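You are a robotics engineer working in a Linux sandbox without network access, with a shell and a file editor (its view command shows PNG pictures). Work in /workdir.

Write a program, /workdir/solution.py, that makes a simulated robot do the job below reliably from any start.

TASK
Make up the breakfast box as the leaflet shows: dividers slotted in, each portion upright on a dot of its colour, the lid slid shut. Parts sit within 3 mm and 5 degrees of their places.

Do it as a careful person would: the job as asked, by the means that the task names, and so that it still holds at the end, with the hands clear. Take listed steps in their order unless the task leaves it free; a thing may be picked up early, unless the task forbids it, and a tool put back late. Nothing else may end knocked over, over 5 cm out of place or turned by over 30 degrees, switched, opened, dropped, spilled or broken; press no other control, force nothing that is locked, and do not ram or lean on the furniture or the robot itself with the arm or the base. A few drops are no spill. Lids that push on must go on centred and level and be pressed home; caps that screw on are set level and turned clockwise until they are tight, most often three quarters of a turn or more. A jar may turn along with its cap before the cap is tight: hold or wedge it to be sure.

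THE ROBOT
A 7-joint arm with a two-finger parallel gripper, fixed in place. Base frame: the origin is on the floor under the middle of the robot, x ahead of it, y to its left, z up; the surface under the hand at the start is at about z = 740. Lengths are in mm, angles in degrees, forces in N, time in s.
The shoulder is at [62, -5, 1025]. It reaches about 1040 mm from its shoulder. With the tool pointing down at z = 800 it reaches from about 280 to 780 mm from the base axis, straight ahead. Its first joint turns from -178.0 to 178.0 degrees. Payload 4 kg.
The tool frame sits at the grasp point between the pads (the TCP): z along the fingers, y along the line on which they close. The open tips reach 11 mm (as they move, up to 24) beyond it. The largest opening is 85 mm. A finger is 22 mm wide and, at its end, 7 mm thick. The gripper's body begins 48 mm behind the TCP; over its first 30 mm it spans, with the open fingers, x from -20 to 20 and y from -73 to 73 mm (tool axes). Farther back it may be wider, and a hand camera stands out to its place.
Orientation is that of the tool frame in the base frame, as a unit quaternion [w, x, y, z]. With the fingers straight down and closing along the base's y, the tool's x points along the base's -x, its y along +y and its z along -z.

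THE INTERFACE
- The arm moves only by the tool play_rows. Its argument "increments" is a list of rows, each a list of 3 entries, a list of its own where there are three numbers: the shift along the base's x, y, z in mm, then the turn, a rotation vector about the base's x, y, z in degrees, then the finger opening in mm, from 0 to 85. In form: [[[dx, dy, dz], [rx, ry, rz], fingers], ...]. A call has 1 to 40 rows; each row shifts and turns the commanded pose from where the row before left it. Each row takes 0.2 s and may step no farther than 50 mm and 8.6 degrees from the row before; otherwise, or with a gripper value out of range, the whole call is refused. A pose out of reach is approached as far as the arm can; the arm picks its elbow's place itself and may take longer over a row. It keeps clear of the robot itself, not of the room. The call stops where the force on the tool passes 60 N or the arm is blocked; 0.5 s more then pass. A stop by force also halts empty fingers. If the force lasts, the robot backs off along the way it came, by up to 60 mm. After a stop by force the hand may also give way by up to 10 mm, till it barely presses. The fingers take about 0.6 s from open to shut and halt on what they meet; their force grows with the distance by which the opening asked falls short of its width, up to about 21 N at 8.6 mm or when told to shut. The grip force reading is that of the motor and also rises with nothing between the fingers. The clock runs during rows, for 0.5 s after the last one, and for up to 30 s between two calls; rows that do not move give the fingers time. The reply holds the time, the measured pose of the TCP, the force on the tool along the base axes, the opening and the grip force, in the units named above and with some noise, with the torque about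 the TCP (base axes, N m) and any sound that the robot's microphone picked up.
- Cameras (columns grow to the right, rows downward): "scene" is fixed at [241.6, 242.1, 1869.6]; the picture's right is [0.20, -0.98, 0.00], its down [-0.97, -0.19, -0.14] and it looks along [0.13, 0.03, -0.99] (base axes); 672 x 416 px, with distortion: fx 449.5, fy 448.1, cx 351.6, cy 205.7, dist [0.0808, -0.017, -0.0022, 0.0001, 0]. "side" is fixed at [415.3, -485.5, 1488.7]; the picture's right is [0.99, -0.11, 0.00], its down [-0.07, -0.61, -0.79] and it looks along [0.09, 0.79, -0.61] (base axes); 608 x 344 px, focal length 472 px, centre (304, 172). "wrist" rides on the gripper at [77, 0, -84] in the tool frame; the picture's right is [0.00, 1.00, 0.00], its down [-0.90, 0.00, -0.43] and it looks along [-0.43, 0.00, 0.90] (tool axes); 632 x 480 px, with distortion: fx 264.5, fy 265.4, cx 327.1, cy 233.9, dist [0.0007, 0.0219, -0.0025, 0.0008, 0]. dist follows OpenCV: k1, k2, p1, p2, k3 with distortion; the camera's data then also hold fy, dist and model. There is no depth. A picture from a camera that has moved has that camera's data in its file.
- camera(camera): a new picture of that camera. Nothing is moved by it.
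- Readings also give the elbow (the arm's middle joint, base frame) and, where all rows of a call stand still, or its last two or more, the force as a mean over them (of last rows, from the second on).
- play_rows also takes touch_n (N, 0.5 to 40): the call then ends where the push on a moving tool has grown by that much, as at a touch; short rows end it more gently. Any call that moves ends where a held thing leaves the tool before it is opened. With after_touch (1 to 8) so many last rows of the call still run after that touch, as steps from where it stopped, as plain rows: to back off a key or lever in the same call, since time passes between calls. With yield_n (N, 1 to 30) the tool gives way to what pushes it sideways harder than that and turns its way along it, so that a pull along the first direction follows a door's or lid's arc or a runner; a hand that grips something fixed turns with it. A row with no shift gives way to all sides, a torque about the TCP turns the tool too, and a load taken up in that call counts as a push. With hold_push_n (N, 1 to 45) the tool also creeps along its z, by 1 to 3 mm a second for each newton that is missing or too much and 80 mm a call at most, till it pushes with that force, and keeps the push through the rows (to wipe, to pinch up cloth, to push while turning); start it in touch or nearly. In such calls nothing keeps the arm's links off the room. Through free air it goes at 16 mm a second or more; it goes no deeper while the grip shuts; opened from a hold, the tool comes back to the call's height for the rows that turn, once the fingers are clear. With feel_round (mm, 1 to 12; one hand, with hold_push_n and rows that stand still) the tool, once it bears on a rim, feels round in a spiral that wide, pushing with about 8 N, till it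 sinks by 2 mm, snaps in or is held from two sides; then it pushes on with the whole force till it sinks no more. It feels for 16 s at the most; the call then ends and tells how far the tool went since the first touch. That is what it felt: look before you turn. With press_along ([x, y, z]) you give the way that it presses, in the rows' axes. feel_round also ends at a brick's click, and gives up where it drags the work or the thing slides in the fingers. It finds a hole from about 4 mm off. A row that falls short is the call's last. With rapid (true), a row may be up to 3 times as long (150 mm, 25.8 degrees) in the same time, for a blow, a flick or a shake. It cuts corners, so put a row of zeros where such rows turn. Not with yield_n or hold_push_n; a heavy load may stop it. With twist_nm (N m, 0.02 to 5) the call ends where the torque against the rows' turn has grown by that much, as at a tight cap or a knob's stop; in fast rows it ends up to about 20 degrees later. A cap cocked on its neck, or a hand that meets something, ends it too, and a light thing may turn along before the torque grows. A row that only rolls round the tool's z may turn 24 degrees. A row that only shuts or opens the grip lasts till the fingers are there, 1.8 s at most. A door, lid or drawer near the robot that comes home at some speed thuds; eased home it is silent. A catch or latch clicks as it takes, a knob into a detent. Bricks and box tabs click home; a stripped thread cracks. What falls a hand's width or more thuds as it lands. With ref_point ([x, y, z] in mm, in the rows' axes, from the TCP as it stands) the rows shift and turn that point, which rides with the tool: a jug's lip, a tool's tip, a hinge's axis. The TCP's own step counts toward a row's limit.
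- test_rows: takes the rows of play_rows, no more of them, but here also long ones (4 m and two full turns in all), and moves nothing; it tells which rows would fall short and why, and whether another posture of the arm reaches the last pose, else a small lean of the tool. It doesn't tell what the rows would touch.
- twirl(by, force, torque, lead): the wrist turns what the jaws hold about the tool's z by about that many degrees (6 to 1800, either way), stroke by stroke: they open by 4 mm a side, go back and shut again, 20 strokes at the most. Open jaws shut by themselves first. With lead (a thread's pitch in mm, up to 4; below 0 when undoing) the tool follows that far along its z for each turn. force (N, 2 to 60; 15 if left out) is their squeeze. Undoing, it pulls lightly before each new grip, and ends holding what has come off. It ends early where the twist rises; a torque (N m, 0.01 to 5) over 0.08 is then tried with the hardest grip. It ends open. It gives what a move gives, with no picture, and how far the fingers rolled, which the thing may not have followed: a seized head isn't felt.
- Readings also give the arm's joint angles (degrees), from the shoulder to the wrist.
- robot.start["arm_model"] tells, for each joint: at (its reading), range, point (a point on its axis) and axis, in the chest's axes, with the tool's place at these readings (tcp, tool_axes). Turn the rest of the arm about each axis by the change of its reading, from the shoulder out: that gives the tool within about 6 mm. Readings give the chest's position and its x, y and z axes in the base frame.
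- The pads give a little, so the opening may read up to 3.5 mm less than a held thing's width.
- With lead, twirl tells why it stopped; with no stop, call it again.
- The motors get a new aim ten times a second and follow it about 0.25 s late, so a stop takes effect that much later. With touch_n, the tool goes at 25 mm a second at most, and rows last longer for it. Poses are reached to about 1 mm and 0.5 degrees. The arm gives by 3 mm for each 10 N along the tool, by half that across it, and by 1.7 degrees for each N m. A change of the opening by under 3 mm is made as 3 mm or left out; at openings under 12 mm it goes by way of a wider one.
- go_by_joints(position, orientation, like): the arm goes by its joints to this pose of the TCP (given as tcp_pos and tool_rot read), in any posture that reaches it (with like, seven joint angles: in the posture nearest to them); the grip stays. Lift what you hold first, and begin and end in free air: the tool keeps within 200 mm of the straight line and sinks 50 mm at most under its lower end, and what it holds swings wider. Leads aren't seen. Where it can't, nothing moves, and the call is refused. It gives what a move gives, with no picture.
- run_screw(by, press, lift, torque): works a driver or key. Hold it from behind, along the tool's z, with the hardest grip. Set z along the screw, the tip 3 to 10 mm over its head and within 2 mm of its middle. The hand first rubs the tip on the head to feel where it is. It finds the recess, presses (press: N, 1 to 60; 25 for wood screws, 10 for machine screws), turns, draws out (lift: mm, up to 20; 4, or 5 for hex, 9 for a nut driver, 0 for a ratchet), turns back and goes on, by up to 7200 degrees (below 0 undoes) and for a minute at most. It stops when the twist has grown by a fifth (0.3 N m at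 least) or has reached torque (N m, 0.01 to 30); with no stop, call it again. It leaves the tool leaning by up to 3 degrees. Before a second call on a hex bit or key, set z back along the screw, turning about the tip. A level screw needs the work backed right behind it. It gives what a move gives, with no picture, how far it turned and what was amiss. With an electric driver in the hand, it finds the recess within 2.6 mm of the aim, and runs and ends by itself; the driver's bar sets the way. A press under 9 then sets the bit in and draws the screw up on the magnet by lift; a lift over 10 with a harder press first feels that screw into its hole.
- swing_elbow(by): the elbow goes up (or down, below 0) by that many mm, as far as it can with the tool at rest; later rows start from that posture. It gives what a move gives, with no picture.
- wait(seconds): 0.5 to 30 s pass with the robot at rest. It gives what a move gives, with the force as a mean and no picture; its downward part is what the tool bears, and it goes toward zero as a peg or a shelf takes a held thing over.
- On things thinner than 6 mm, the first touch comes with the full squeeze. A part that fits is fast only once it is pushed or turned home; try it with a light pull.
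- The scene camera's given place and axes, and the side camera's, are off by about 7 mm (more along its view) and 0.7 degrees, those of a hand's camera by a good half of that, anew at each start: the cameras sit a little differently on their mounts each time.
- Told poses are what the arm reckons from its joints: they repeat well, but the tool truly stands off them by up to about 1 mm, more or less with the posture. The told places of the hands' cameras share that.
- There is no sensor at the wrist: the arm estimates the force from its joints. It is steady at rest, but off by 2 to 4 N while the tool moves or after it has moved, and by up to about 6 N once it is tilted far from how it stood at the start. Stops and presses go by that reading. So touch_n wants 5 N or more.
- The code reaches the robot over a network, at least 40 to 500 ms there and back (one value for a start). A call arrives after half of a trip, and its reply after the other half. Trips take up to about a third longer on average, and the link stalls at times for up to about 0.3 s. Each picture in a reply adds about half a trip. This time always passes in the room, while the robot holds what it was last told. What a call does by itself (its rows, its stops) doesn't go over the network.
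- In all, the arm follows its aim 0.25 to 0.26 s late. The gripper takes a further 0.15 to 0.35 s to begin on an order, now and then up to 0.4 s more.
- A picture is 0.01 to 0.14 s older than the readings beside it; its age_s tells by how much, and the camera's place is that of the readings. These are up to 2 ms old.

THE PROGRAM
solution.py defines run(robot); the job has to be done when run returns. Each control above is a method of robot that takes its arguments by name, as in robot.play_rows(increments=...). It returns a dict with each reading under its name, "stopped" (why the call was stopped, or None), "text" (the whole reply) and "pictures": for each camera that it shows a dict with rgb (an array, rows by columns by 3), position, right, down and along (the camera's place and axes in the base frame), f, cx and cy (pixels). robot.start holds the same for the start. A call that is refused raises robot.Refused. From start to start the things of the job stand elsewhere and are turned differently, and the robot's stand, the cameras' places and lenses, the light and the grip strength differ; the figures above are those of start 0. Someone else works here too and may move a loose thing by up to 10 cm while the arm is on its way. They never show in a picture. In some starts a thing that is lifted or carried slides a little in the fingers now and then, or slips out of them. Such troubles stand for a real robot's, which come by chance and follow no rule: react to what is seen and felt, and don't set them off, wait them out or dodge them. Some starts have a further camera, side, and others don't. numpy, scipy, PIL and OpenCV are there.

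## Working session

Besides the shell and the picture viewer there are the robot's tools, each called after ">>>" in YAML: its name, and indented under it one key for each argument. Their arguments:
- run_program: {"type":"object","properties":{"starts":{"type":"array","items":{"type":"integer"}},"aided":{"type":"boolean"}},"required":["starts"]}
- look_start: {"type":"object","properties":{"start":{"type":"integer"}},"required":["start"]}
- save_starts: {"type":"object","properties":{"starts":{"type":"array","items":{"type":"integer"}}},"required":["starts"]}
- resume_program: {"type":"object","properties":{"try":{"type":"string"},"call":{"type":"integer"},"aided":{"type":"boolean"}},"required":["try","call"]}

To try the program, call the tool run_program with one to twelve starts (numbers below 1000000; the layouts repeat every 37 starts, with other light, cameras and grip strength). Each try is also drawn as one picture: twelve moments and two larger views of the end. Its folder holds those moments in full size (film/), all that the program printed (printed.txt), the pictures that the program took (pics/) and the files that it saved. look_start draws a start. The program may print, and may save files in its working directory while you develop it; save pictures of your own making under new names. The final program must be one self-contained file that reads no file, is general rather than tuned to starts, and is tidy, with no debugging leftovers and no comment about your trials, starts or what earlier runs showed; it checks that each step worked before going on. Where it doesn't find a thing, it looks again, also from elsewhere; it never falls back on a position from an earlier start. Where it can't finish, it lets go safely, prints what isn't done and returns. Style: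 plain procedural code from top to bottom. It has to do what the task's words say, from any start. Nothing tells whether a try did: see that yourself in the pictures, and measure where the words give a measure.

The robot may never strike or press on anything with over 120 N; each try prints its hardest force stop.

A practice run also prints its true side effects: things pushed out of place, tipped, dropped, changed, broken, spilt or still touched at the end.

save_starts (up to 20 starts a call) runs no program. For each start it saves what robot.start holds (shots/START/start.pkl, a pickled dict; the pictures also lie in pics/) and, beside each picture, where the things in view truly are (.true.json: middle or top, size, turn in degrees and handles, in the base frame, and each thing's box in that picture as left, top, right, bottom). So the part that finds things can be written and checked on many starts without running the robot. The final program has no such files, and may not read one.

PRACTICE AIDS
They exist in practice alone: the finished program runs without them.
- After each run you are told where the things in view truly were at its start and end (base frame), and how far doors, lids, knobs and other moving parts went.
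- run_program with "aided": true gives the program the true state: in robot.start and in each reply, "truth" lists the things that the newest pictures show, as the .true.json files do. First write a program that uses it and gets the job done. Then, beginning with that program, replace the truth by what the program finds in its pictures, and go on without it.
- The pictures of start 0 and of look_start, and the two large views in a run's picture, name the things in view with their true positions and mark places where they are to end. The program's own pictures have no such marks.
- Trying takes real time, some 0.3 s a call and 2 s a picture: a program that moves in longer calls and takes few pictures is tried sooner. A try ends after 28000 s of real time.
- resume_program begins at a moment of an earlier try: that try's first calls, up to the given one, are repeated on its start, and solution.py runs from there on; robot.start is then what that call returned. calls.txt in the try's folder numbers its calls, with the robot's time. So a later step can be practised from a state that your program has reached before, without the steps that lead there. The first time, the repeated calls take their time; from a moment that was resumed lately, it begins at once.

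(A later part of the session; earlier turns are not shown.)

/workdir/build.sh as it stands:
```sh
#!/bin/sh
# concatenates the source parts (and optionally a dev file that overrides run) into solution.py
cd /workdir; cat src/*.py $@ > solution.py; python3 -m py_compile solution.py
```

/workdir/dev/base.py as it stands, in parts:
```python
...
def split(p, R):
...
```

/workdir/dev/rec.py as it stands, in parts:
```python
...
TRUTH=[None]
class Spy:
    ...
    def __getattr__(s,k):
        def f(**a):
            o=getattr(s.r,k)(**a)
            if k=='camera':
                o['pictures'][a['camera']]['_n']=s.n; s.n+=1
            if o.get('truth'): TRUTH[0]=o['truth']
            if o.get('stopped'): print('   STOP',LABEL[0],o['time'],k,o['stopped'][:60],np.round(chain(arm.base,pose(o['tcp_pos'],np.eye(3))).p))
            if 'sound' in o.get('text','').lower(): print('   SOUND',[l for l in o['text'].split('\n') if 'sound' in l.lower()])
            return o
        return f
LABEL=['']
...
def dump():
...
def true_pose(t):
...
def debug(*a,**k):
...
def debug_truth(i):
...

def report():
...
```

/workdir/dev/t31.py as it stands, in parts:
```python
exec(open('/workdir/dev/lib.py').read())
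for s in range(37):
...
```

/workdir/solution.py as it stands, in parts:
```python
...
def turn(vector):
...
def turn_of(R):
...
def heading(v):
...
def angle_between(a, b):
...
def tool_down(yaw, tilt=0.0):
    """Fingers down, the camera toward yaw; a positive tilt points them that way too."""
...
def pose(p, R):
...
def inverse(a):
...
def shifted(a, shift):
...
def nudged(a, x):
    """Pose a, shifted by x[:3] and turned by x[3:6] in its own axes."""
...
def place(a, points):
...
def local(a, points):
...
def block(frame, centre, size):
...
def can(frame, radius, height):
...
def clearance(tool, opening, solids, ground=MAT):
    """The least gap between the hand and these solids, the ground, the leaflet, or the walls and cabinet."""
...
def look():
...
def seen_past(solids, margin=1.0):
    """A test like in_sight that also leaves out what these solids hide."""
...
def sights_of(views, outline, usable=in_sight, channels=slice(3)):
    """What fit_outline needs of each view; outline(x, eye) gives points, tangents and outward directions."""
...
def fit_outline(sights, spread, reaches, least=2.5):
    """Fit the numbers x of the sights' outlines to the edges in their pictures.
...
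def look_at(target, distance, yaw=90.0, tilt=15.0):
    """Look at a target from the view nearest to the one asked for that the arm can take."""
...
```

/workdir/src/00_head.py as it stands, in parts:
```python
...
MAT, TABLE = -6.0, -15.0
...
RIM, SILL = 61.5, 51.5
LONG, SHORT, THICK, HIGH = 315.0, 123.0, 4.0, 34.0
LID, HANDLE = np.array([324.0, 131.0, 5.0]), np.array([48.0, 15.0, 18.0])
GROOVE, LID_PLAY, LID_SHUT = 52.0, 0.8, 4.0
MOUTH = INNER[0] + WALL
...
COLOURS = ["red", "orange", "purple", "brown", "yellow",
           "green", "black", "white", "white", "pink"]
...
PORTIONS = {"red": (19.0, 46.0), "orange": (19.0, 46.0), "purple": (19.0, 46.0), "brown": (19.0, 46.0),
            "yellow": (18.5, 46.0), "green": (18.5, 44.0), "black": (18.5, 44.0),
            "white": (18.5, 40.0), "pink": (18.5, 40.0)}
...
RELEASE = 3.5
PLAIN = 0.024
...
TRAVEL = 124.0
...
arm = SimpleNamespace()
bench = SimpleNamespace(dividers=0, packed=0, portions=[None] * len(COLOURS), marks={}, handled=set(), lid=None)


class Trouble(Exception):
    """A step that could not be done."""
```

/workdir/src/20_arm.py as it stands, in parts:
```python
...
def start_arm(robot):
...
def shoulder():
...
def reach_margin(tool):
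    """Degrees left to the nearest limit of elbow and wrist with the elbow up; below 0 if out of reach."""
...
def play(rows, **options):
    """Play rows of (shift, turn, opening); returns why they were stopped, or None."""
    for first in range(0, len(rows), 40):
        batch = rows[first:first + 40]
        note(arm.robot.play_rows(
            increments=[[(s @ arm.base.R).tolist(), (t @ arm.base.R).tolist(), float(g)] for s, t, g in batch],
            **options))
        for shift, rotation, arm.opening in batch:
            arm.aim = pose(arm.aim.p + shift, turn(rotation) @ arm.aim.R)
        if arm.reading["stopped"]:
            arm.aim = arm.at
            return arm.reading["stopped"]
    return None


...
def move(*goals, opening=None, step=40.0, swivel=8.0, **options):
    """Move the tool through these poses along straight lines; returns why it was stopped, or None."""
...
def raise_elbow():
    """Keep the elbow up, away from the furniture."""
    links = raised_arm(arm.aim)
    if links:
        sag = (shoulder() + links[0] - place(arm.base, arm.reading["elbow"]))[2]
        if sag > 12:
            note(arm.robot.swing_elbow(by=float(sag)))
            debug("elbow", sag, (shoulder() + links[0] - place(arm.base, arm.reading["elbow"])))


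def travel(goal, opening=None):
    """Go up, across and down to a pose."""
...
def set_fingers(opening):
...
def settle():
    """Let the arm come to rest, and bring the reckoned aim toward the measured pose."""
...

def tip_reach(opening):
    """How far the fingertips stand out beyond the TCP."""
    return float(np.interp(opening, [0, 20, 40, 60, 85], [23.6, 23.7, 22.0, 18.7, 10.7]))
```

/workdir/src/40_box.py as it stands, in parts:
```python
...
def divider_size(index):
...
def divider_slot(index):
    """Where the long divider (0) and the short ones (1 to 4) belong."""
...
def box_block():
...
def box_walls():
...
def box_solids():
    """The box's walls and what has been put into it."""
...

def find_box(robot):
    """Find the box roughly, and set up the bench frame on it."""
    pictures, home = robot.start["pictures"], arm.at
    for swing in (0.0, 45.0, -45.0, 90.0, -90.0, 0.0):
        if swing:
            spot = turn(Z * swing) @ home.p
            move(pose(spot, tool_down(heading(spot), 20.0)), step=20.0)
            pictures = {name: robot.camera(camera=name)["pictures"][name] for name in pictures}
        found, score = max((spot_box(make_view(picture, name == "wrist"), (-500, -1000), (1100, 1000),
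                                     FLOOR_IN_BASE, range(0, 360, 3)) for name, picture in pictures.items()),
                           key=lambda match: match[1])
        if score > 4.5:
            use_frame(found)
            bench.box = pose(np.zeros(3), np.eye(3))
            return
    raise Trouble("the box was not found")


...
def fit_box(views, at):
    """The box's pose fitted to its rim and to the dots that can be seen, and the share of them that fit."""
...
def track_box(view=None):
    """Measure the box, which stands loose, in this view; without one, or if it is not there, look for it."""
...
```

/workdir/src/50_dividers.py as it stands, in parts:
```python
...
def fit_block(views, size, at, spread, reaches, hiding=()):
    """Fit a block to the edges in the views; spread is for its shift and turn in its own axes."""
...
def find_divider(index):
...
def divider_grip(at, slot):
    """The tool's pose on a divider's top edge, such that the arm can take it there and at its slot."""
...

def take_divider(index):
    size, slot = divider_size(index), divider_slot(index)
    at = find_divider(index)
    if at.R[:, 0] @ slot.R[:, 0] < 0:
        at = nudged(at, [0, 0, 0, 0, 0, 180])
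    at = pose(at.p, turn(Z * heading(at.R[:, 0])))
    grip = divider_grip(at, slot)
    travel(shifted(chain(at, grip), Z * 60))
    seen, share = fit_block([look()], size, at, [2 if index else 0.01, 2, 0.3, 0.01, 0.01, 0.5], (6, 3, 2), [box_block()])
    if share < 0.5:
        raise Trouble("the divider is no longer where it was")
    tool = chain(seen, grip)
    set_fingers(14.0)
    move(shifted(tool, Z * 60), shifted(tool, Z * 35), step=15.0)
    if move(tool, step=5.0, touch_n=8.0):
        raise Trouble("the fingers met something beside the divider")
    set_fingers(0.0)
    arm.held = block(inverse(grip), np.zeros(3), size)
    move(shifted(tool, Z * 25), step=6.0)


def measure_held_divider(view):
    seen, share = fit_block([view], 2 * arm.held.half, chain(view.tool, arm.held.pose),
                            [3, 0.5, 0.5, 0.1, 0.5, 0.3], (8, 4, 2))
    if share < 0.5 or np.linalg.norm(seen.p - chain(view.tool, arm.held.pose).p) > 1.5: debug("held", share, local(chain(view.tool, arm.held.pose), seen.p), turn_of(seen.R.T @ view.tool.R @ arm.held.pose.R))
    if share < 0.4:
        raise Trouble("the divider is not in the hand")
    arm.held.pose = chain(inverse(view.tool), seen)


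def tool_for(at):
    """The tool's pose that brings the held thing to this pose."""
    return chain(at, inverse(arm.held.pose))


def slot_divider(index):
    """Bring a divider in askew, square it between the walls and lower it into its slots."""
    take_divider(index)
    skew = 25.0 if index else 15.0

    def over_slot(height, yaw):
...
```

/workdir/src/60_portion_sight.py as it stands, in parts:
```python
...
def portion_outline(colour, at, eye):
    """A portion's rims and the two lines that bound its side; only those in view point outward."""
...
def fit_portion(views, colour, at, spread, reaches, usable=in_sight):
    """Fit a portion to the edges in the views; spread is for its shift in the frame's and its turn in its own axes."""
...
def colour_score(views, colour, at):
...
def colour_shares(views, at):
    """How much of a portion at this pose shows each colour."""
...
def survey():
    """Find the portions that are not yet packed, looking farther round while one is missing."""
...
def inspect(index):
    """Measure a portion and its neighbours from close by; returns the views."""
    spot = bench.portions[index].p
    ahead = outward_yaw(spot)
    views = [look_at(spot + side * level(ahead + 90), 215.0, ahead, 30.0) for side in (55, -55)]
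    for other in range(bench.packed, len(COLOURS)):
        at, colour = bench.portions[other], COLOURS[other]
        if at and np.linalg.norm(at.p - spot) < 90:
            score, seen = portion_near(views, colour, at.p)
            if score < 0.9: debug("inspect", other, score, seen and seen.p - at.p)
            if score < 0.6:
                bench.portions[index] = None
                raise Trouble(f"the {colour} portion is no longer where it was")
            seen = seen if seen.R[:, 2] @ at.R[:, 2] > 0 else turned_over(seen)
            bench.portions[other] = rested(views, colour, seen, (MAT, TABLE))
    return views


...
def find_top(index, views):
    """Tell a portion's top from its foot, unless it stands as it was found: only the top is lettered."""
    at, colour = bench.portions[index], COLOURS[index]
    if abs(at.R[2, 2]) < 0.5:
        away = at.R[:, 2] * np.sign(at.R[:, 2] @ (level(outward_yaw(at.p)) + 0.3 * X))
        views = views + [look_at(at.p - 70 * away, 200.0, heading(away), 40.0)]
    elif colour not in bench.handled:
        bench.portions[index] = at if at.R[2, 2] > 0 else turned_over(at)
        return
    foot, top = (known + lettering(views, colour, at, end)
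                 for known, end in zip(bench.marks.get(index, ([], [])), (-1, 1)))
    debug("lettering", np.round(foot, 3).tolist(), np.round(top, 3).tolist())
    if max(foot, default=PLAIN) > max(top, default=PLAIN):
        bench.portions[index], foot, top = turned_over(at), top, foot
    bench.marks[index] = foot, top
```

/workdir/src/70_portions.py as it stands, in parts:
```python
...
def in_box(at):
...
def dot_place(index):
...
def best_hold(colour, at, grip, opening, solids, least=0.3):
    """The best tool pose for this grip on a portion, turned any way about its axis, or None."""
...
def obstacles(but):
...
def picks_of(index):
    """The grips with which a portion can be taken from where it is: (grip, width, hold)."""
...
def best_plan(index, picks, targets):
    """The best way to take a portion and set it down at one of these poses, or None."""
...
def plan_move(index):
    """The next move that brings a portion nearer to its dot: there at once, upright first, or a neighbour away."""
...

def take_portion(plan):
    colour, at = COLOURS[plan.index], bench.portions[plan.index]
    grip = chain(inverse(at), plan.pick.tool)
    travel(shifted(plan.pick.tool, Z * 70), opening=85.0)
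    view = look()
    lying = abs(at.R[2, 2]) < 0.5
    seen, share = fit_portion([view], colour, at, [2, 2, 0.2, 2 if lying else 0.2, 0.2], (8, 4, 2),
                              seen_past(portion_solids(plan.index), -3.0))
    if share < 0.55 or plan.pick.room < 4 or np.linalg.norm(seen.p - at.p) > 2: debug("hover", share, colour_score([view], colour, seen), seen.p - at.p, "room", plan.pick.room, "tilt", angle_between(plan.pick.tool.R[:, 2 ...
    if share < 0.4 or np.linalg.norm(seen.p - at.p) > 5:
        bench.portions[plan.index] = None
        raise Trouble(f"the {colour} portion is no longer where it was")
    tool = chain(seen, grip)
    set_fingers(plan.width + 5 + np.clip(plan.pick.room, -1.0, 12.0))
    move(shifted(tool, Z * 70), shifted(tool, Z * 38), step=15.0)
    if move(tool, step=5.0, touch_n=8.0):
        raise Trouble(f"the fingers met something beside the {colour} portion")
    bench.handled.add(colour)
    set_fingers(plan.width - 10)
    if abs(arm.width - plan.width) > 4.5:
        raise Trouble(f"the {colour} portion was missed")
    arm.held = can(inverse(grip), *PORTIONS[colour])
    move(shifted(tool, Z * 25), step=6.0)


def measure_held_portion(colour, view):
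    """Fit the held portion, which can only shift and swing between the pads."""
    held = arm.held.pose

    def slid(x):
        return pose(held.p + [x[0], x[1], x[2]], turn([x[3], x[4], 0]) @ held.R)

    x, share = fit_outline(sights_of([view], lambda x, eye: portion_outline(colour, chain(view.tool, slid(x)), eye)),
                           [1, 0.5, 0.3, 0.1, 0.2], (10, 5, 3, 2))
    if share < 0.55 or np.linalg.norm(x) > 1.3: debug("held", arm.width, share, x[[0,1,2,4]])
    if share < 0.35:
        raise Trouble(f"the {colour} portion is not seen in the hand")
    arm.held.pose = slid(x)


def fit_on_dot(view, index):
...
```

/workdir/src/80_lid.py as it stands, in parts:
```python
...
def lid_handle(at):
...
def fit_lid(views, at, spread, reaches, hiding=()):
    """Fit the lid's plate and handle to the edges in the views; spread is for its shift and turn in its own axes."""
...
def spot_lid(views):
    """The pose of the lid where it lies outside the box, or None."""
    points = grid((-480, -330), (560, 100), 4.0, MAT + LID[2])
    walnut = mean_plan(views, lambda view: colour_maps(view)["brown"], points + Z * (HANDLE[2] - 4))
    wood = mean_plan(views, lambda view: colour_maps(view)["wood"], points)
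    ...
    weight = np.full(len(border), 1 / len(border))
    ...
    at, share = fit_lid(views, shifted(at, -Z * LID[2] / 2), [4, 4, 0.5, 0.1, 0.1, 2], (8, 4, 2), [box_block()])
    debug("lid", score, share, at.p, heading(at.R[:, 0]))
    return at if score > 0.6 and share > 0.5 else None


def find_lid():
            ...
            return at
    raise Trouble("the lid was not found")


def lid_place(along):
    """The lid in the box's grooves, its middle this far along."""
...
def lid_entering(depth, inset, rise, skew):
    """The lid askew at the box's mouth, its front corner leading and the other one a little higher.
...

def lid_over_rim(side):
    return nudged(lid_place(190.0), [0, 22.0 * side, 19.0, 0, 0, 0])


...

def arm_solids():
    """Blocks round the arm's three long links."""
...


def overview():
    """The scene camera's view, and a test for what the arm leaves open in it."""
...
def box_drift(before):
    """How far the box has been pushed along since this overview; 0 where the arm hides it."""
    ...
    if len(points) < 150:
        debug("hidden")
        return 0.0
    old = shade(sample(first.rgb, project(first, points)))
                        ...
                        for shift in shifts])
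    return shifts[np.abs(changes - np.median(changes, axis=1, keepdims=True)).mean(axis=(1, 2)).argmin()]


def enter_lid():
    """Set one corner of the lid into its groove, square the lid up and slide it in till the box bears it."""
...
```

```bash
cd /workdir && python3 - <<'E'
def edit(path, *pairs):
    s=open(path).read()
    for a,b in pairs:
        assert s.count(a)==1,(path,a,s.count(a))
        s=s.replace(a,b)
    open(path,'w').write(s)

edit('src/20_arm.py',
("""        if arm.reading["stopped"]:
            arm.aim = arm.at
            return arm.reading["stopped"]
    return None
""","""        stopped = arm.reading["stopped"]
        if stopped:
            arm.aim = arm.at
        if arm.held and ("left the tool" in (stopped or "") or arm.width < arm.held.width - 5):
            name, arm.held = arm.held.name, None
            raise Trouble(f"the {name} slipped out of the fingers")
        if stopped:
            return stopped
    return None
"""),
("""            debug("elbow", sag, (shoulder() + links[0] - place(arm.base, arm.reading["elbow"])))
""",""),
("""def tip_reach(""",'''def lower(goal, height, force):
    """Come straight down to a pose, feeling for a touch over the last of the way; True after a touch."""
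    over = max(height, (arm.aim.p - goal.p)[2])
    return bool(move(shifted(goal, Z * over), shifted(goal, Z * height), step=15.0)
                or move(goal, step=4.0, touch_n=force))


def grasp(name, solid, width, opening):
    """Shut the fingers on a thing of this width; solid is its shape in the tool's frame."""
    set_fingers(opening)
    if abs(arm.width - width) > 4.5:
        raise Trouble(f"the {name} was missed")
    arm.held = SimpleNamespace(name=name, width=arm.width, origin=arm.aim, **vars(solid))


def release(gap):
    """Open the fingers by this much and draw them up."""
    opening, arm.held = arm.held.width + gap, None
    set_fingers(opening)
    move(shifted(arm.aim, Z * 40), step=6.0)


def free_hand():
    """Put a held thing back where it was taken, and bring the hand up and open."""
    if arm.held:
        origin = arm.held.origin
        travel(shifted(origin, Z * 70))
        lower(origin, 35.0, 6.0)
        release(6.0)
    move(shifted(arm.aim, Z * max(0.0, TRAVEL - arm.aim.p[2])), step=15.0)
    set_fingers(85.0)


def tool_for(at):
    """The tool's pose that brings the held thing to this pose."""
    return chain(at, inverse(arm.held.pose))


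def tip_reach('''))

s=open('src/50_dividers.py').read()
s=s[:s.index('def take_divider(')]+'''def take_divider(index):
    size, slot = divider_size(index), divider_slot(index)
    at = bench.unseated or find_divider(index)
    bench.unseated = None
    if at.R[:, 0] @ slot.R[:, 0] < 0:
        at = nudged(at, [0, 0, 0, 0, 0, 180])
    at = pose(at.p, turn(Z * heading(at.R[:, 0])))
    grip = divider_grip(at, slot)
    travel(shifted(chain(at, grip), Z * 60))
    seen, share = fit_block([look()], size, at, [2 if index else 0.01, 2, 0.3, 0.01, 0.01, 0.5], (6, 3, 2), box_walls())
    if share < 0.5:
        raise Trouble("the divider is no longer where it was")
    tool = chain(seen, grip)
    set_fingers(14.0)
    if lower(tool, 35.0, 8.0):
        raise Trouble("the fingers met something beside the divider")
    grasp("divider", block(inverse(grip), np.zeros(3), size), THICK, 0.0)
    move(shifted(tool, Z * 25), step=6.0)


def measure_held_divider(view):
    seen, share = fit_block([view], 2 * arm.held.half, chain(view.tool, arm.held.pose),
                            [3, 0.5, 0.5, 0.1, 0.5, 0.3], (8, 4, 2))
    debug_held(view, seen, share)
    if share < 0.4:
        raise Trouble("the divider is not seen in the hand")
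    arm.held.pose = chain(inverse(view.tool), seen)


def check_divider(index):
    """See from above that a divider sits in its slots."""
    free_hand()
    view = look()
    track_box(view)
    slot = divider_slot(index)
    at, share = fit_block([view], divider_size(index), slot, [0.5, 1, 2, 0.1, 0.5, 0.3], (8, 4, 2), box_solids())
    debug("check", share, local(slot, at.p))
    if share < 0.4:
        raise Trouble("the divider is not seen in its slots")
    if np.linalg.norm(at.p - slot.p) > 2.8:
        bench.unseated = at
        raise Trouble("the divider does not sit in its slots")


def slot_divider(index):
    """Bring a divider in askew, square it between the walls and lower it into its slots."""
    take_divider(index)
    skew = 25.0 if index else 15.0

    def over_slot(height, yaw):
        return tool_for(nudged(divider_slot(index), [0, 0, height, 0, 0, yaw]))

    skew = max((skew, -skew), key=lambda yaw: reach_margin(over_slot(76, yaw)))
    travel(over_slot(76, skew))
    view = look()
    measure_held_divider(view)
    track_box(view)
    travel(over_slot(76, skew))
    if move(over_slot(43, skew), step=5.0, touch_n=8.0):
        raise Trouble("the divider met the box's rim")
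    move(over_slot(43, skew / 2), over_slot(43, 0), swivel=2.5)
    move(over_slot(-1.5, 0), step=3.0, touch_n=14.0)
    if (arm.at.p - over_slot(0, 0).p)[2] > 3:
        move(over_slot(43, 0), over_slot(43, skew), step=5.0, swivel=2.5)
        raise Trouble("the divider did not go down into its slots")
    release(10.0)
    check_divider(index)
    bench.dividers += 1


'''
open('src/50_dividers.py','w').write(s)
edit('src/00_head.py',("marks={}, handled=set(), lid=None)","marks={}, handled=set(),\n                        unseated=None, lid=None)"))

s=open('src/70_portions.py').read()
s=s[:s.index('def take_portion(')]+'''def take_portion(plan):
    colour, at = COLOURS[plan.index], bench.portions[plan.index]
    grip = chain(inverse(at), plan.pick.tool)
    travel(shifted(plan.pick.tool, Z * 70), opening=85.0)
    view = look()
    lying = abs(at.R[2, 2]) < 0.5
    seen, share = fit_portion([view], colour, at, [2, 2, 0.2, 2 if lying else 0.2, 0.2], (8, 4, 2),
                              seen_past(obstacles(plan.index), -3.0))
    if share < 0.55 or plan.pick.room < 3 or np.linalg.norm(seen.p - at.p) > 2.5: debug("hover", share, colour_score([view], colour, seen), seen.p - at.p, "room", plan.pick.room, "tilt", angle_between(plan.pick.tool.R[:, 2], -Z))
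    if share < 0.4 or np.linalg.norm(seen.p - at.p) > 5:
        raise Trouble(f"the {colour} portion is no longer where it was")
    tool = chain(seen, grip)
    set_fingers(plan.width + 5 + np.clip(plan.pick.room, -1.0, 12.0))
    if lower(tool, 38.0, 8.0):
        raise Trouble(f"the fingers met something beside the {colour} portion")
    bench.handled.add(colour)
    grasp(f"{colour} portion", can(inverse(grip), *PORTIONS[colour]), plan.width, plan.width - 10)
    move(shifted(tool, Z * 25), step=6.0)


def measure_held_portion(colour, view):
    """Fit the held portion, which can only shift and swing between the pads."""
    held = arm.held.pose

    def slid(x):
        return pose(held.p + [x[0], x[1], x[2]], turn([x[3], x[4], 0]) @ held.R)

    x, share = fit_outline(sights_of([view], lambda x, eye: portion_outline(colour, chain(view.tool, slid(x)), eye)),
                           [1, 0.5, 0.3, 0.1, 0.2], (10, 5, 3, 2))
    debug_held(view, chain(view.tool, slid(x)), share)
    if share < 0.3:
        raise Trouble(f"the {colour} portion is not seen in the hand")
    arm.held.pose = slid(x)


def put_portion(plan):
    colour, packing = COLOURS[plan.index], in_box(plan.target)
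    measure_held_portion(colour, look())
    put = best_hold(colour, plan.target, inverse(arm.held.pose), plan.width + RELEASE, obstacles(plan.index), -2.0)
    if not put:
        raise Trouble(f"the {colour} portion lies badly in the hand")
    spun = chain(inverse(plan.target), chain(put.tool, arm.held.pose))
    travel(shifted(put.tool, Z * 75))
    view = look()
    measure_held_portion(colour, view)
    if packing:
        track_box(view)
    target = chain(dot_place(plan.index) if packing else plan.target, spun)
    tool = tool_for(target)
    travel(shifted(tool, Z * 75))
    if not lower(shifted(tool, Z * 4), 38.0, 8.0):
        settle()
        debug_set = arm.at.p - tool.p
        move(shifted(tool, (arm.aim.p - arm.at.p) * [1, 1, 0] - Z), step=2.5, touch_n=8.0)
    if (arm.at.p - tool.p)[2] > 12:
        raise Trouble(f"the {colour} portion met something on its way down")
    settle()
    if np.linalg.norm((arm.at.p - tool.p)[:2]) > 0.7 or abs((arm.at.p - tool.p)[2]) > 1.5: debug("set", arm.at.p - tool.p, arm.force)
    release(plan.width + RELEASE - arm.held.width)
    bench.portions[plan.index] = target


def miss_from_dot(index):
    """Measure from above how far a portion that was put into the box stands from its dot."""
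    colour = COLOURS[index]
    free_hand()
    view = look()
    track_box(view)
    at, share = fit_portion([view], colour, dot_place(index), [3, 3, 0.01, 0.01, 0.01], (8, 4, 2, 2),
                            seen_past(box_solids()))
    if share < 0.6 or np.linalg.norm(at.p - dot_place(index).p) > 1.5: debug("check", share, colour_shares([view], at)[colour], local(dot_place(index), at.p))
    if share < 0.4:
        raise Trouble(f"the {colour} portion is not seen on its dot")
    bench.portions[index] = at
    return np.linalg.norm(at.p - dot_place(index).p)


def pack(index):
    """Move portions until this one stands on its dot."""
    try:
        for _ in range(6):
            if not bench.portions[index]:
                survey()
            if not bench.portions[index]:
                raise Trouble(f"the {COLOURS[index]} portion was not found")
            if not in_box(bench.portions[index]):
                find_top(index, inspect(index))
            debug_truth(index)
            plan = plan_move(index)
            take_portion(plan)
            put_portion(plan)
            if in_box(plan.target):
                miss = miss_from_dot(index)
                if miss < 2.3 or (miss < 3 and not best_plan(index, picks_of(index), [dot_place(index)])):
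                    bench.packed += 1
                    return
        raise Trouble(f"the {COLOURS[index]} portion is not yet on its dot")
    except Trouble:
        bench.portions[index] = None
        raise


'''
open('src/70_portions.py','w').write(s)
edit('src/60_portion_sight.py',("                bench.portions[index] = None\n                raise Trouble","                raise Trouble"),
 ('    debug("lettering", np.round(foot, 3).tolist(), np.round(top, 3).tolist())\n','    if 0.012 < max(foot + top, default=0.02) < 0.04 or max(foot, default=PLAIN) > max(top, default=PLAIN): debug("lettering", np.round(foot, 3).tolist(), np.round(top, 3).tolist())\n'))

s=open('src/80_lid.py').read()
s=s[:s.index('def lid_over_rim(')]+'''def lid_over_rim(grip, side):
    """The lid just over the box and off to one side, where the hand camera sees the other side's rim."""
    return nudged(lid_place(190.0 if grip.R[0, 0] < 0 else 80.0), [0, 24.0 * side, 19.0, 0, 0, 0])


def lid_grip(at):
    """The tool's pose on the lid's handle with which the arm best reaches the lid and the box's mouth."""
    def grip_of(yaw, tilt):
        R = tool_down(yaw, tilt)
        return pose(Z * (LID[2] / 2 + 2.5 + 11 * abs(R[2, 0])) - R[:, 2] * tip_reach(HANDLE[1]), R)

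    def merit(grip):
        frames = (at, shifted(at, Z * 80), lid_entering(-10, 8, 19, 7), lid_over_rim(grip, 1), lid_place(135.0))
        margins = [min(reach_margin(tool), clearance(tool, 32.0, [], TABLE) + 5)
                   for tool in (chain(frame, grip) for frame in frames)]
        return min(8.0, *margins) - angle_between(grip.R[:, 2], -Z) / 10

    grip = max((grip_of(yaw, tilt) for yaw in (180.0, 0.0) for tilt in range(-10, 35, 5)), key=merit)
    debug("grip", grip.R[0], merit(grip))
    return grip


def take_lid():
    at = find_lid()
    track_box()
    grip = lid_grip(at)
    travel(shifted(chain(at, grip), Z * 70), opening=85.0)
    seen, share = fit_lid([look()], at, [2, 2, 0.3, 0.01, 0.01, 0.5], (6, 3, 2), [box_block()])
    if share < 0.5:
        raise Trouble("the lid is no longer where it was")
    tool = chain(seen, grip)
    set_fingers(32.0)
    if lower(tool, 28.0, 8.0):
        raise Trouble("the fingers met something beside the lid's handle")
    grasp("lid", block(inverse(grip), np.zeros(3), LID), HANDLE[1], 0.0)
    move(shifted(tool, Z * 30), shifted(tool, Z * 80), step=8.0)


def measure_held_lid(view):
    seen, share = fit_lid([view], chain(view.tool, arm.held.pose), [2, 1, 2, 1, 2, 1], (10, 5, 3, 2))
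    debug_held(view, seen, share)
    if share < 0.5:
        raise Trouble("the lid is not seen in the hand")
    arm.held.pose = chain(inverse(view.tool), seen)


'''+s[s.index('def arm_solids('):s.index('def enter_lid(')]+'''def sight_mouth():
    """Measure the box past both sides of the held lid, with the arm much as it will stand to slide it in."""
    views = []
    for side in (1, -1):
        move(tool_for(lid_over_rim(inverse(arm.held.pose), side)), step=20.0)
        raise_elbow()
        views.append(look())
        measure_held_lid(views[-1])
    old = bench.box
    at, share = fit_box(views, bench.box)
    debug("box", share, local(old, at.p), turn_of(old.R.T @ at.R)[2] * 10)
    if share < 0.5:
        raise Trouble("the box is not seen beside the lid")
    bench.box = at


def enter_lid():
    """Set one corner of the lid against its groove, square the lid up and slide it in till the box bears it."""
    sight_mouth()
    move(tool_for(lid_entering(-10, 8, 19, 7)), step=15.0)
    measure_held_lid(look())
    outside = tool_for(lid_entering(-10, 8, 3, 7))
    move(outside, step=5.0)
    before = overview()
    stopped = None
    for way in ((8, 8, 3, 7), (8, 8, 0, 7), (8, -2, 0, 7), (16, -2, 0, 5), (26, -1.2, 0, 0)):
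        stopped = stopped or move(tool_for(lid_entering(*way)), step=2.0, swivel=0.6, touch_n=15.0)
    bench.box = nudged(bench.box, [0, -0.6, 0, 0, 0, -0.35])
    for along in (MOUTH + LID[0] / 2 - 30, 260.0, 200.0, 135.0):
        stopped = stopped or move(tool_for(lid_place(along)), step=5.0, touch_n=15.0)
        if stopped or (along > 150 and box_drift(before) > 14):
            break
    else:
        bench.lid = chain(arm.at, arm.held.pose)
        old = bench.box
        at, share = fit_box([look()], bench.box)
        debug("in", share, local(old, at.p), arm.force)
        if share > 0.35:
            return release(11.0)
    bench.lid = None
    move(tool_for(lid_place(MOUTH + LID[0] / 2 + 20)), step=8.0)
    raise Trouble("the lid did not run into its grooves")


def lid_gap():
    """Measure from above how far the lid is from shut."""
    free_hand()
    along = local(bench.box, bench.lid.p)[0]
    view = look_at(place(bench.box, [along / 2 - 20, 0, RIM]), 260.0, 90.0, 20.0)
    track_box(view)
    starts = [lid_handle(lid_place(along + more)).pose for more in (0, 10, -10, 20, 30)]
    handle, share = max((fit_block([view], HANDLE, start, [5, 1, 1, 0.01, 0.01, 0.01], (8, 4, 2)) for start in starts),
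                        key=lambda fit: fit[1])
    debug("gap", share, local(bench.box, handle.p))
    if share < 0.5:
        raise Trouble("the lid is not seen on the box")
    along = local(bench.box, handle.p)[0]
    bench.lid = lid_place(along)
    return along - LID_SHUT


def push_lid(gap):
    """Push the lid home by its handle with the fingers shut."""
    start, end = LID_SHUT + gap + 7, LID_SHUT - 2.5

    def pusher(along, R):
        tip = np.array([along + HANDLE[0] / 2 + 11, 0, GROOVE + LID[2] + 4 + 7 * abs(R[1, 2])])
        return chain(bench.box, pose(tip - R[:, 2] * tip_reach(0.0), R))

    def merit(R):
        margins = [reach_margin(shifted(pusher(along, R), Z * up)) for along in (start, end) for up in (0, 45)]
        return min(8.0, *margins) - angle_between(R[:, 2], -Z) / 10

    R = max((turn(X * lean) @ tool_down(yaw) for yaw in (0.0, 180.0) for lean in range(0, 35, 5)), key=merit)
    travel(shifted(pusher(start, R), Z * 45), opening=0.0)
    if lower(pusher(start, R), 25.0, 8.0):
        raise Trouble("the fingers met something behind the lid's handle")
    if not move(pusher(min(start, LID_SHUT + 8), R), step=5.0, touch_n=25.0):
        move(pusher(end, R), step=2.0, touch_n=25.0)
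    settle()
    along = LID_SHUT + max(0.0, local(bench.box, arm.at.p)[0] - local(bench.box, pusher(LID_SHUT, R).p)[0])
    bench.lid = lid_place(along)
    move(pusher(along + 5, R), step=5.0)


def shut_lid():
    if not bench.lid:
        take_lid()
        enter_lid()
    for _ in range(3):
        gap = lid_gap()
        if gap < 1.0:
            return
        push_lid(gap)
    raise Trouble("the lid does not slide home")


'''
s=s.replace('    debug("lid", score, share, at.p, heading(at.R[:, 0]))\n','').replace('        debug("hidden")\n','')
s=s.replace("""    return shifts[np.abs(changes - np.median(changes, axis=1, keepdims=True)).mean(axis=(1, 2)).argmin()]""","""    drift = shifts[np.abs(changes - np.median(changes, axis=1, keepdims=True)).mean(axis=(1, 2)).argmin()]
    if drift: debug("drift", drift)
    return drift""")
open('src/80_lid.py','w').write(s)

open('src/90_run.py','w').write('''# ----------------------------------------------------------------- the job

def attempt(step, *arguments):
    """Do a step; after trouble, free the hand and begin it anew. Returns whether it was done."""
    for _ in range(5):
        try:
            step(*arguments)
            return True
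        except (Trouble, arm.robot.Refused) as trouble:
            print(f"Trouble: {trouble}")
        for _ in range(2):
            try:
                free_hand()
                break
            except (Trouble, arm.robot.Refused) as trouble:
                print(f"Trouble: {trouble}")
    return False


def run(robot):
    start_arm(robot)
    steps = [("finding the box", find_box), ("measuring the box", calibrate), ("the long divider", slot_divider, 0)]
    steps += [(f"short divider {index}", slot_divider, index) for index in range(1, 5)]
    steps += [(f"the {colour} portion", pack, index) for index, colour in enumerate(COLOURS)]
    steps += [("the lid", shut_lid)]
    for number, (_, *step) in enumerate(steps):
        if not attempt(*step):
            print("Not done: " + ", ".join(name for name, *_ in steps[number:]))
            return
    print("The breakfast box is made up.")
''')
edit('src/40_box.py',("def find_box(robot):","def find_box():"),("pictures, home = robot.start","pictures, home = arm.robot.start"),("{name: robot.camera(camera=name)","{name: arm.robot.camera(camera=name)"))

s=open('dev/rec.py').read()
s+='''
def debug_held(view,seen,share):
    was=chain(view.tool,arm.held.pose); d=(seen.p-was.p)@view.tool.R; r=turn_of(seen.R@was.R.T)@view.tool.R
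    c=[(np.linalg.norm(true_pose(t).p-seen.p),t) for t in TRUTH[0] or []]; e=None
    if c and 'lid' not in arm.held.name: t=min(c,key=lambda a:a[0])[1]; e=(true_pose(t).p-seen.p)@view.tool.R
    if share<0.5 or np.linalg.norm(d)>2 or np.linalg.norm(r)>1.2 or (e is not None and np.linalg.norm(e)>3): debug('held',arm.held.name[:6],share,d,r,'true-seen',e)
_attempt=attempt
def attempt(step,*a):
    LABEL[0]=step.__name__[0]+''.join(map(str,a)) if a else step.__name__[:4]
    if step.__name__ in SKIP: return True
    return _attempt(step,*a)
SKIP=[]
_run=run
def run(robot):
    try:
        _run(Spy(robot)); report()
        print('box at',bench.box.p,round(heading(bench.box.R[:,0]),1),'cpu',round(time.process_time()))
    finally: dump()
'''
s=s.replace("""            if 'sound' in o.get('text','').lower(): print('   SOUND',[l for l in o['text'].split('\\n') if 'sound' in l.lower()])""","""            if 'sound' in o.get('text','').lower(): print('   SOUND',LABEL[0],[l[:60] for l in o['text'].split('\\n') if 'sound' in l.lower()])""")
open('dev/rec.py','w').write(s)
open('dev/lidonly.py','w').write("SKIP+=['slot_divider','pack']\n")
s=open('dev/lib.py').read()+"def debug_held(*a): pass\n"
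open('dev/lib.py','w').write(s)
E
./build.sh dev/rec.py dev/lidonly.py; python3 -m pyflakes solution.py 2>&1 | head
```

```text
python3.13: No module named pyflakes
```

>>> run_program:
  starts: [20,35]
  aided: true

```text
start 20: the program ran to its end; ended at 137 s after 85 calls; force stops 0; side effects: none; picture: runs/023_start20/film.png
truly, at the start (base frame, mm): long divider middle [434.0, -40.0, 770.0], turned -90.0 degrees; short divider middle [460.0, 313.0, 770.0], turned 0.0 degrees; short divider middle [460.0, 271.0, 770.0], turned 0.0 degrees; short divider middle [460.0, 229.0, 770.0], turned 0.0 degrees; short divider middle [460.0, 187.0, 770.0], turned 0.0 degrees; strawberry jam jar middle [333.0, -452.0, 772.0], turned -172.0 degrees; marmalade jar middle [350.0, -542.0, 763.0], turned 59.0 degrees; plum jam jar middle [294.0, -342.0, 772.0], turned 3.0 degrees; nut spread jar middle [490.0, -290.0, 772.0], turned 15.0 degrees; biscuit roll middle [598.0, -444.0, 772.0], turned 150.0 degrees; green tea tin middle [521.0, -404.0, 771.0], turned -179.0 degrees; ground coffee tin middle [527.0, -471.0, 771.0], turned -138.0 degrees; creamer tub middle [369.0, -380.0, 769.0], turned 23.0 degrees; creamer tub middle [554.0, -276.0, 769.0], turned 91.0 degrees; sugar drum middle [356.0, -299.0, 769.0], turned -148.0 degrees; sliding lid middle [340.0, -40.0, 760.0], turned -90.0 degrees
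truly, at the end (base frame, mm): long divider middle [434.0, -40.0, 770.0], turned -90.0 degrees; short divider middle [460.0, 313.0, 770.0], turned 0.0 degrees; short divider middle [460.0, 271.0, 770.0], turned 0.0 degrees; short divider middle [460.0, 229.0, 770.0], turned 0.0 degrees; short divider middle [460.0, 187.0, 770.0], turned 0.0 degrees; strawberry jam jar middle [333.0, -452.0, 772.0], turned -172.0 degrees; marmalade jar middle [350.0, -542.0, 763.0], turned 59.0 degrees; plum jam jar middle [294.0, -342.0, 772.0], turned 3.0 degrees; nut spread jar middle [490.0, -290.0, 772.0], turned 15.0 degrees; biscuit roll middle [598.0, -444.0, 772.0], turned 150.0 degrees; green tea tin middle [521.0, -404.0, 771.0], turned -179.0 degrees; ground coffee tin middle [527.0, -471.0, 771.0], turned -138.0 degrees; creamer tub middle [369.0, -380.0, 769.0], turned 23.0 degrees; creamer tub middle [554.0, -276.0, 769.0], turned 91.0 degrees; sugar drum middle [356.0, -299.0, 769.0], turned -148.0 degrees; sliding lid middle [533.0, -40.0, 818.0], turned -90.0 degrees
shut grip [-1.   0.  -0.3] 0.92
shut box 0.9 [-0.1  1.   0.5] 0.07
shut in 0.93 [-0.  -0.2  0.2] [ 0.6 -0.7 -1.9]
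shut gap 0.83 [136.4  -0.1  66.1]
shut gap 0.83 [ 3.4  0.7 66.4]
The breakfast box is made up.
box [-231.4  -78.3    0. ] 0.2 stra 516.0,-89.8; marm 606.0,-72.8; plum 406.0,-128.8; nut  354.0,3.2; bisc 508.0,111.2; gree 468.0,34.2; grou 535.0,40.2; crea 444.0,-53.8; crea 340.0,67.2; suga 363.0,-66.8; lid [232.   78.2  62.4]
box at [-3.9 -1.1  1. ] -0.2 cpu 7

start 35: the program ran to its end; ended at 136 s after 85 calls; force stops 0; side effects: none; picture: runs/023_start35/film.png
truly, at the start (base frame, mm): long divider middle [441.0, 385.0, 770.0], turned -45.0 degrees; short divider middle [210.0, 653.0, 770.0], turned 45.0 degrees; short divider middle [240.0, 623.0, 770.0], turned 45.0 degrees; short divider middle [270.0, 593.0, 770.0], turned 45.0 degrees; short divider middle [299.0, 564.0, 770.0], turned 45.0 degrees; strawberry jam jar middle [665.0, 105.0, 772.0], turned 50.0 degrees; marmalade jar middle [846.0, 95.0, 759.0], turned 43.0 degrees; plum jam jar middle [726.0, 165.0, 772.0], turned 42.0 degrees; nut spread jar middle [600.0, 215.0, 772.0], turned -7.0 degrees; biscuit roll middle [700.0, 311.0, 772.0], turned -45.0 degrees; green tea tin middle [634.0, 49.0, 771.0], turned 152.0 degrees; ground coffee tin middle [854.0, 214.0, 771.0], turned 74.0 degrees; creamer tub middle [577.0, 88.0, 769.0], turned -115.0 degrees; creamer tub middle [652.0, 270.0, 769.0], turned 43.0 degrees; sugar drum middle [733.0, -34.0, 760.0], turned -142.0 degrees; sliding lid middle [375.0, 318.0, 760.0], turned -45.0 degrees
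truly, at the end (base frame, mm): long divider middle [441.0, 385.0, 770.0], turned -45.0 degrees; short divider middle [210.0, 653.0, 770.0], turned 45.0 degrees; short divider middle [240.0, 623.0, 770.0], turned 45.0 degrees; short divider middle [270.0, 593.0, 770.0], turned 45.0 degrees; short divider middle [299.0, 564.0, 770.0], turned 45.0 degrees; strawberry jam jar middle [665.0, 105.0, 772.0], turned 50.0 degrees; marmalade jar middle [846.0, 95.0, 759.0], turned 43.0 degrees; plum jam jar middle [726.0, 165.0, 772.0], turned 42.0 degrees; nut spread jar middle [600.0, 215.0, 772.0], turned -7.0 degrees; biscuit roll middle [700.0, 311.0, 772.0], turned -45.0 degrees; green tea tin middle [634.0, 49.0, 771.0], turned 152.0 degrees; ground coffee tin middle [854.0, 214.0, 771.0], turned 74.0 degrees; creamer tub middle [577.0, 88.0, 769.0], turned -115.0 degrees; creamer tub middle [652.0, 270.0, 769.0], turned 43.0 degrees; sugar drum middle [733.0, -34.0, 760.0], turned -142.0 degrees; sliding lid middle [513.0, 451.0, 818.0], turned -45.0 degrees
shut grip [1.  0.  0.3] 6.5
shut box 0.85 [-0.4 -0.2  0.5] 0.11
shut in 0.5 [-0.   0.4  0.1] [ 0.3 -1.1 -2.3]
shut gap 0.83 [133.3  -0.5  66. ]
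shut gap 0.81 [ 3.2 -0.1 66.2]
The breakfast box is made up.
box [-232.5  -77.1    0. ] -0.1 stra 460.0,-28.5; marm 595.1,28.4 TILT 90; plum 460.7,-7.0; nut  336.3,3.3; bisc 339.1,77.9; gree 477.7,-90.0; grou 516.6,118.2; crea 409.8,-102.8; crea 334.2,15.0; suga 606.4,-78.7; lid [235.9  76.7  62.4]
box at [ 0.2 -0.7  1. ] -0.3 cpu 7
```

```bash
cd /workdir && ./build.sh dev/rec.py
```

```text
(no output)
```

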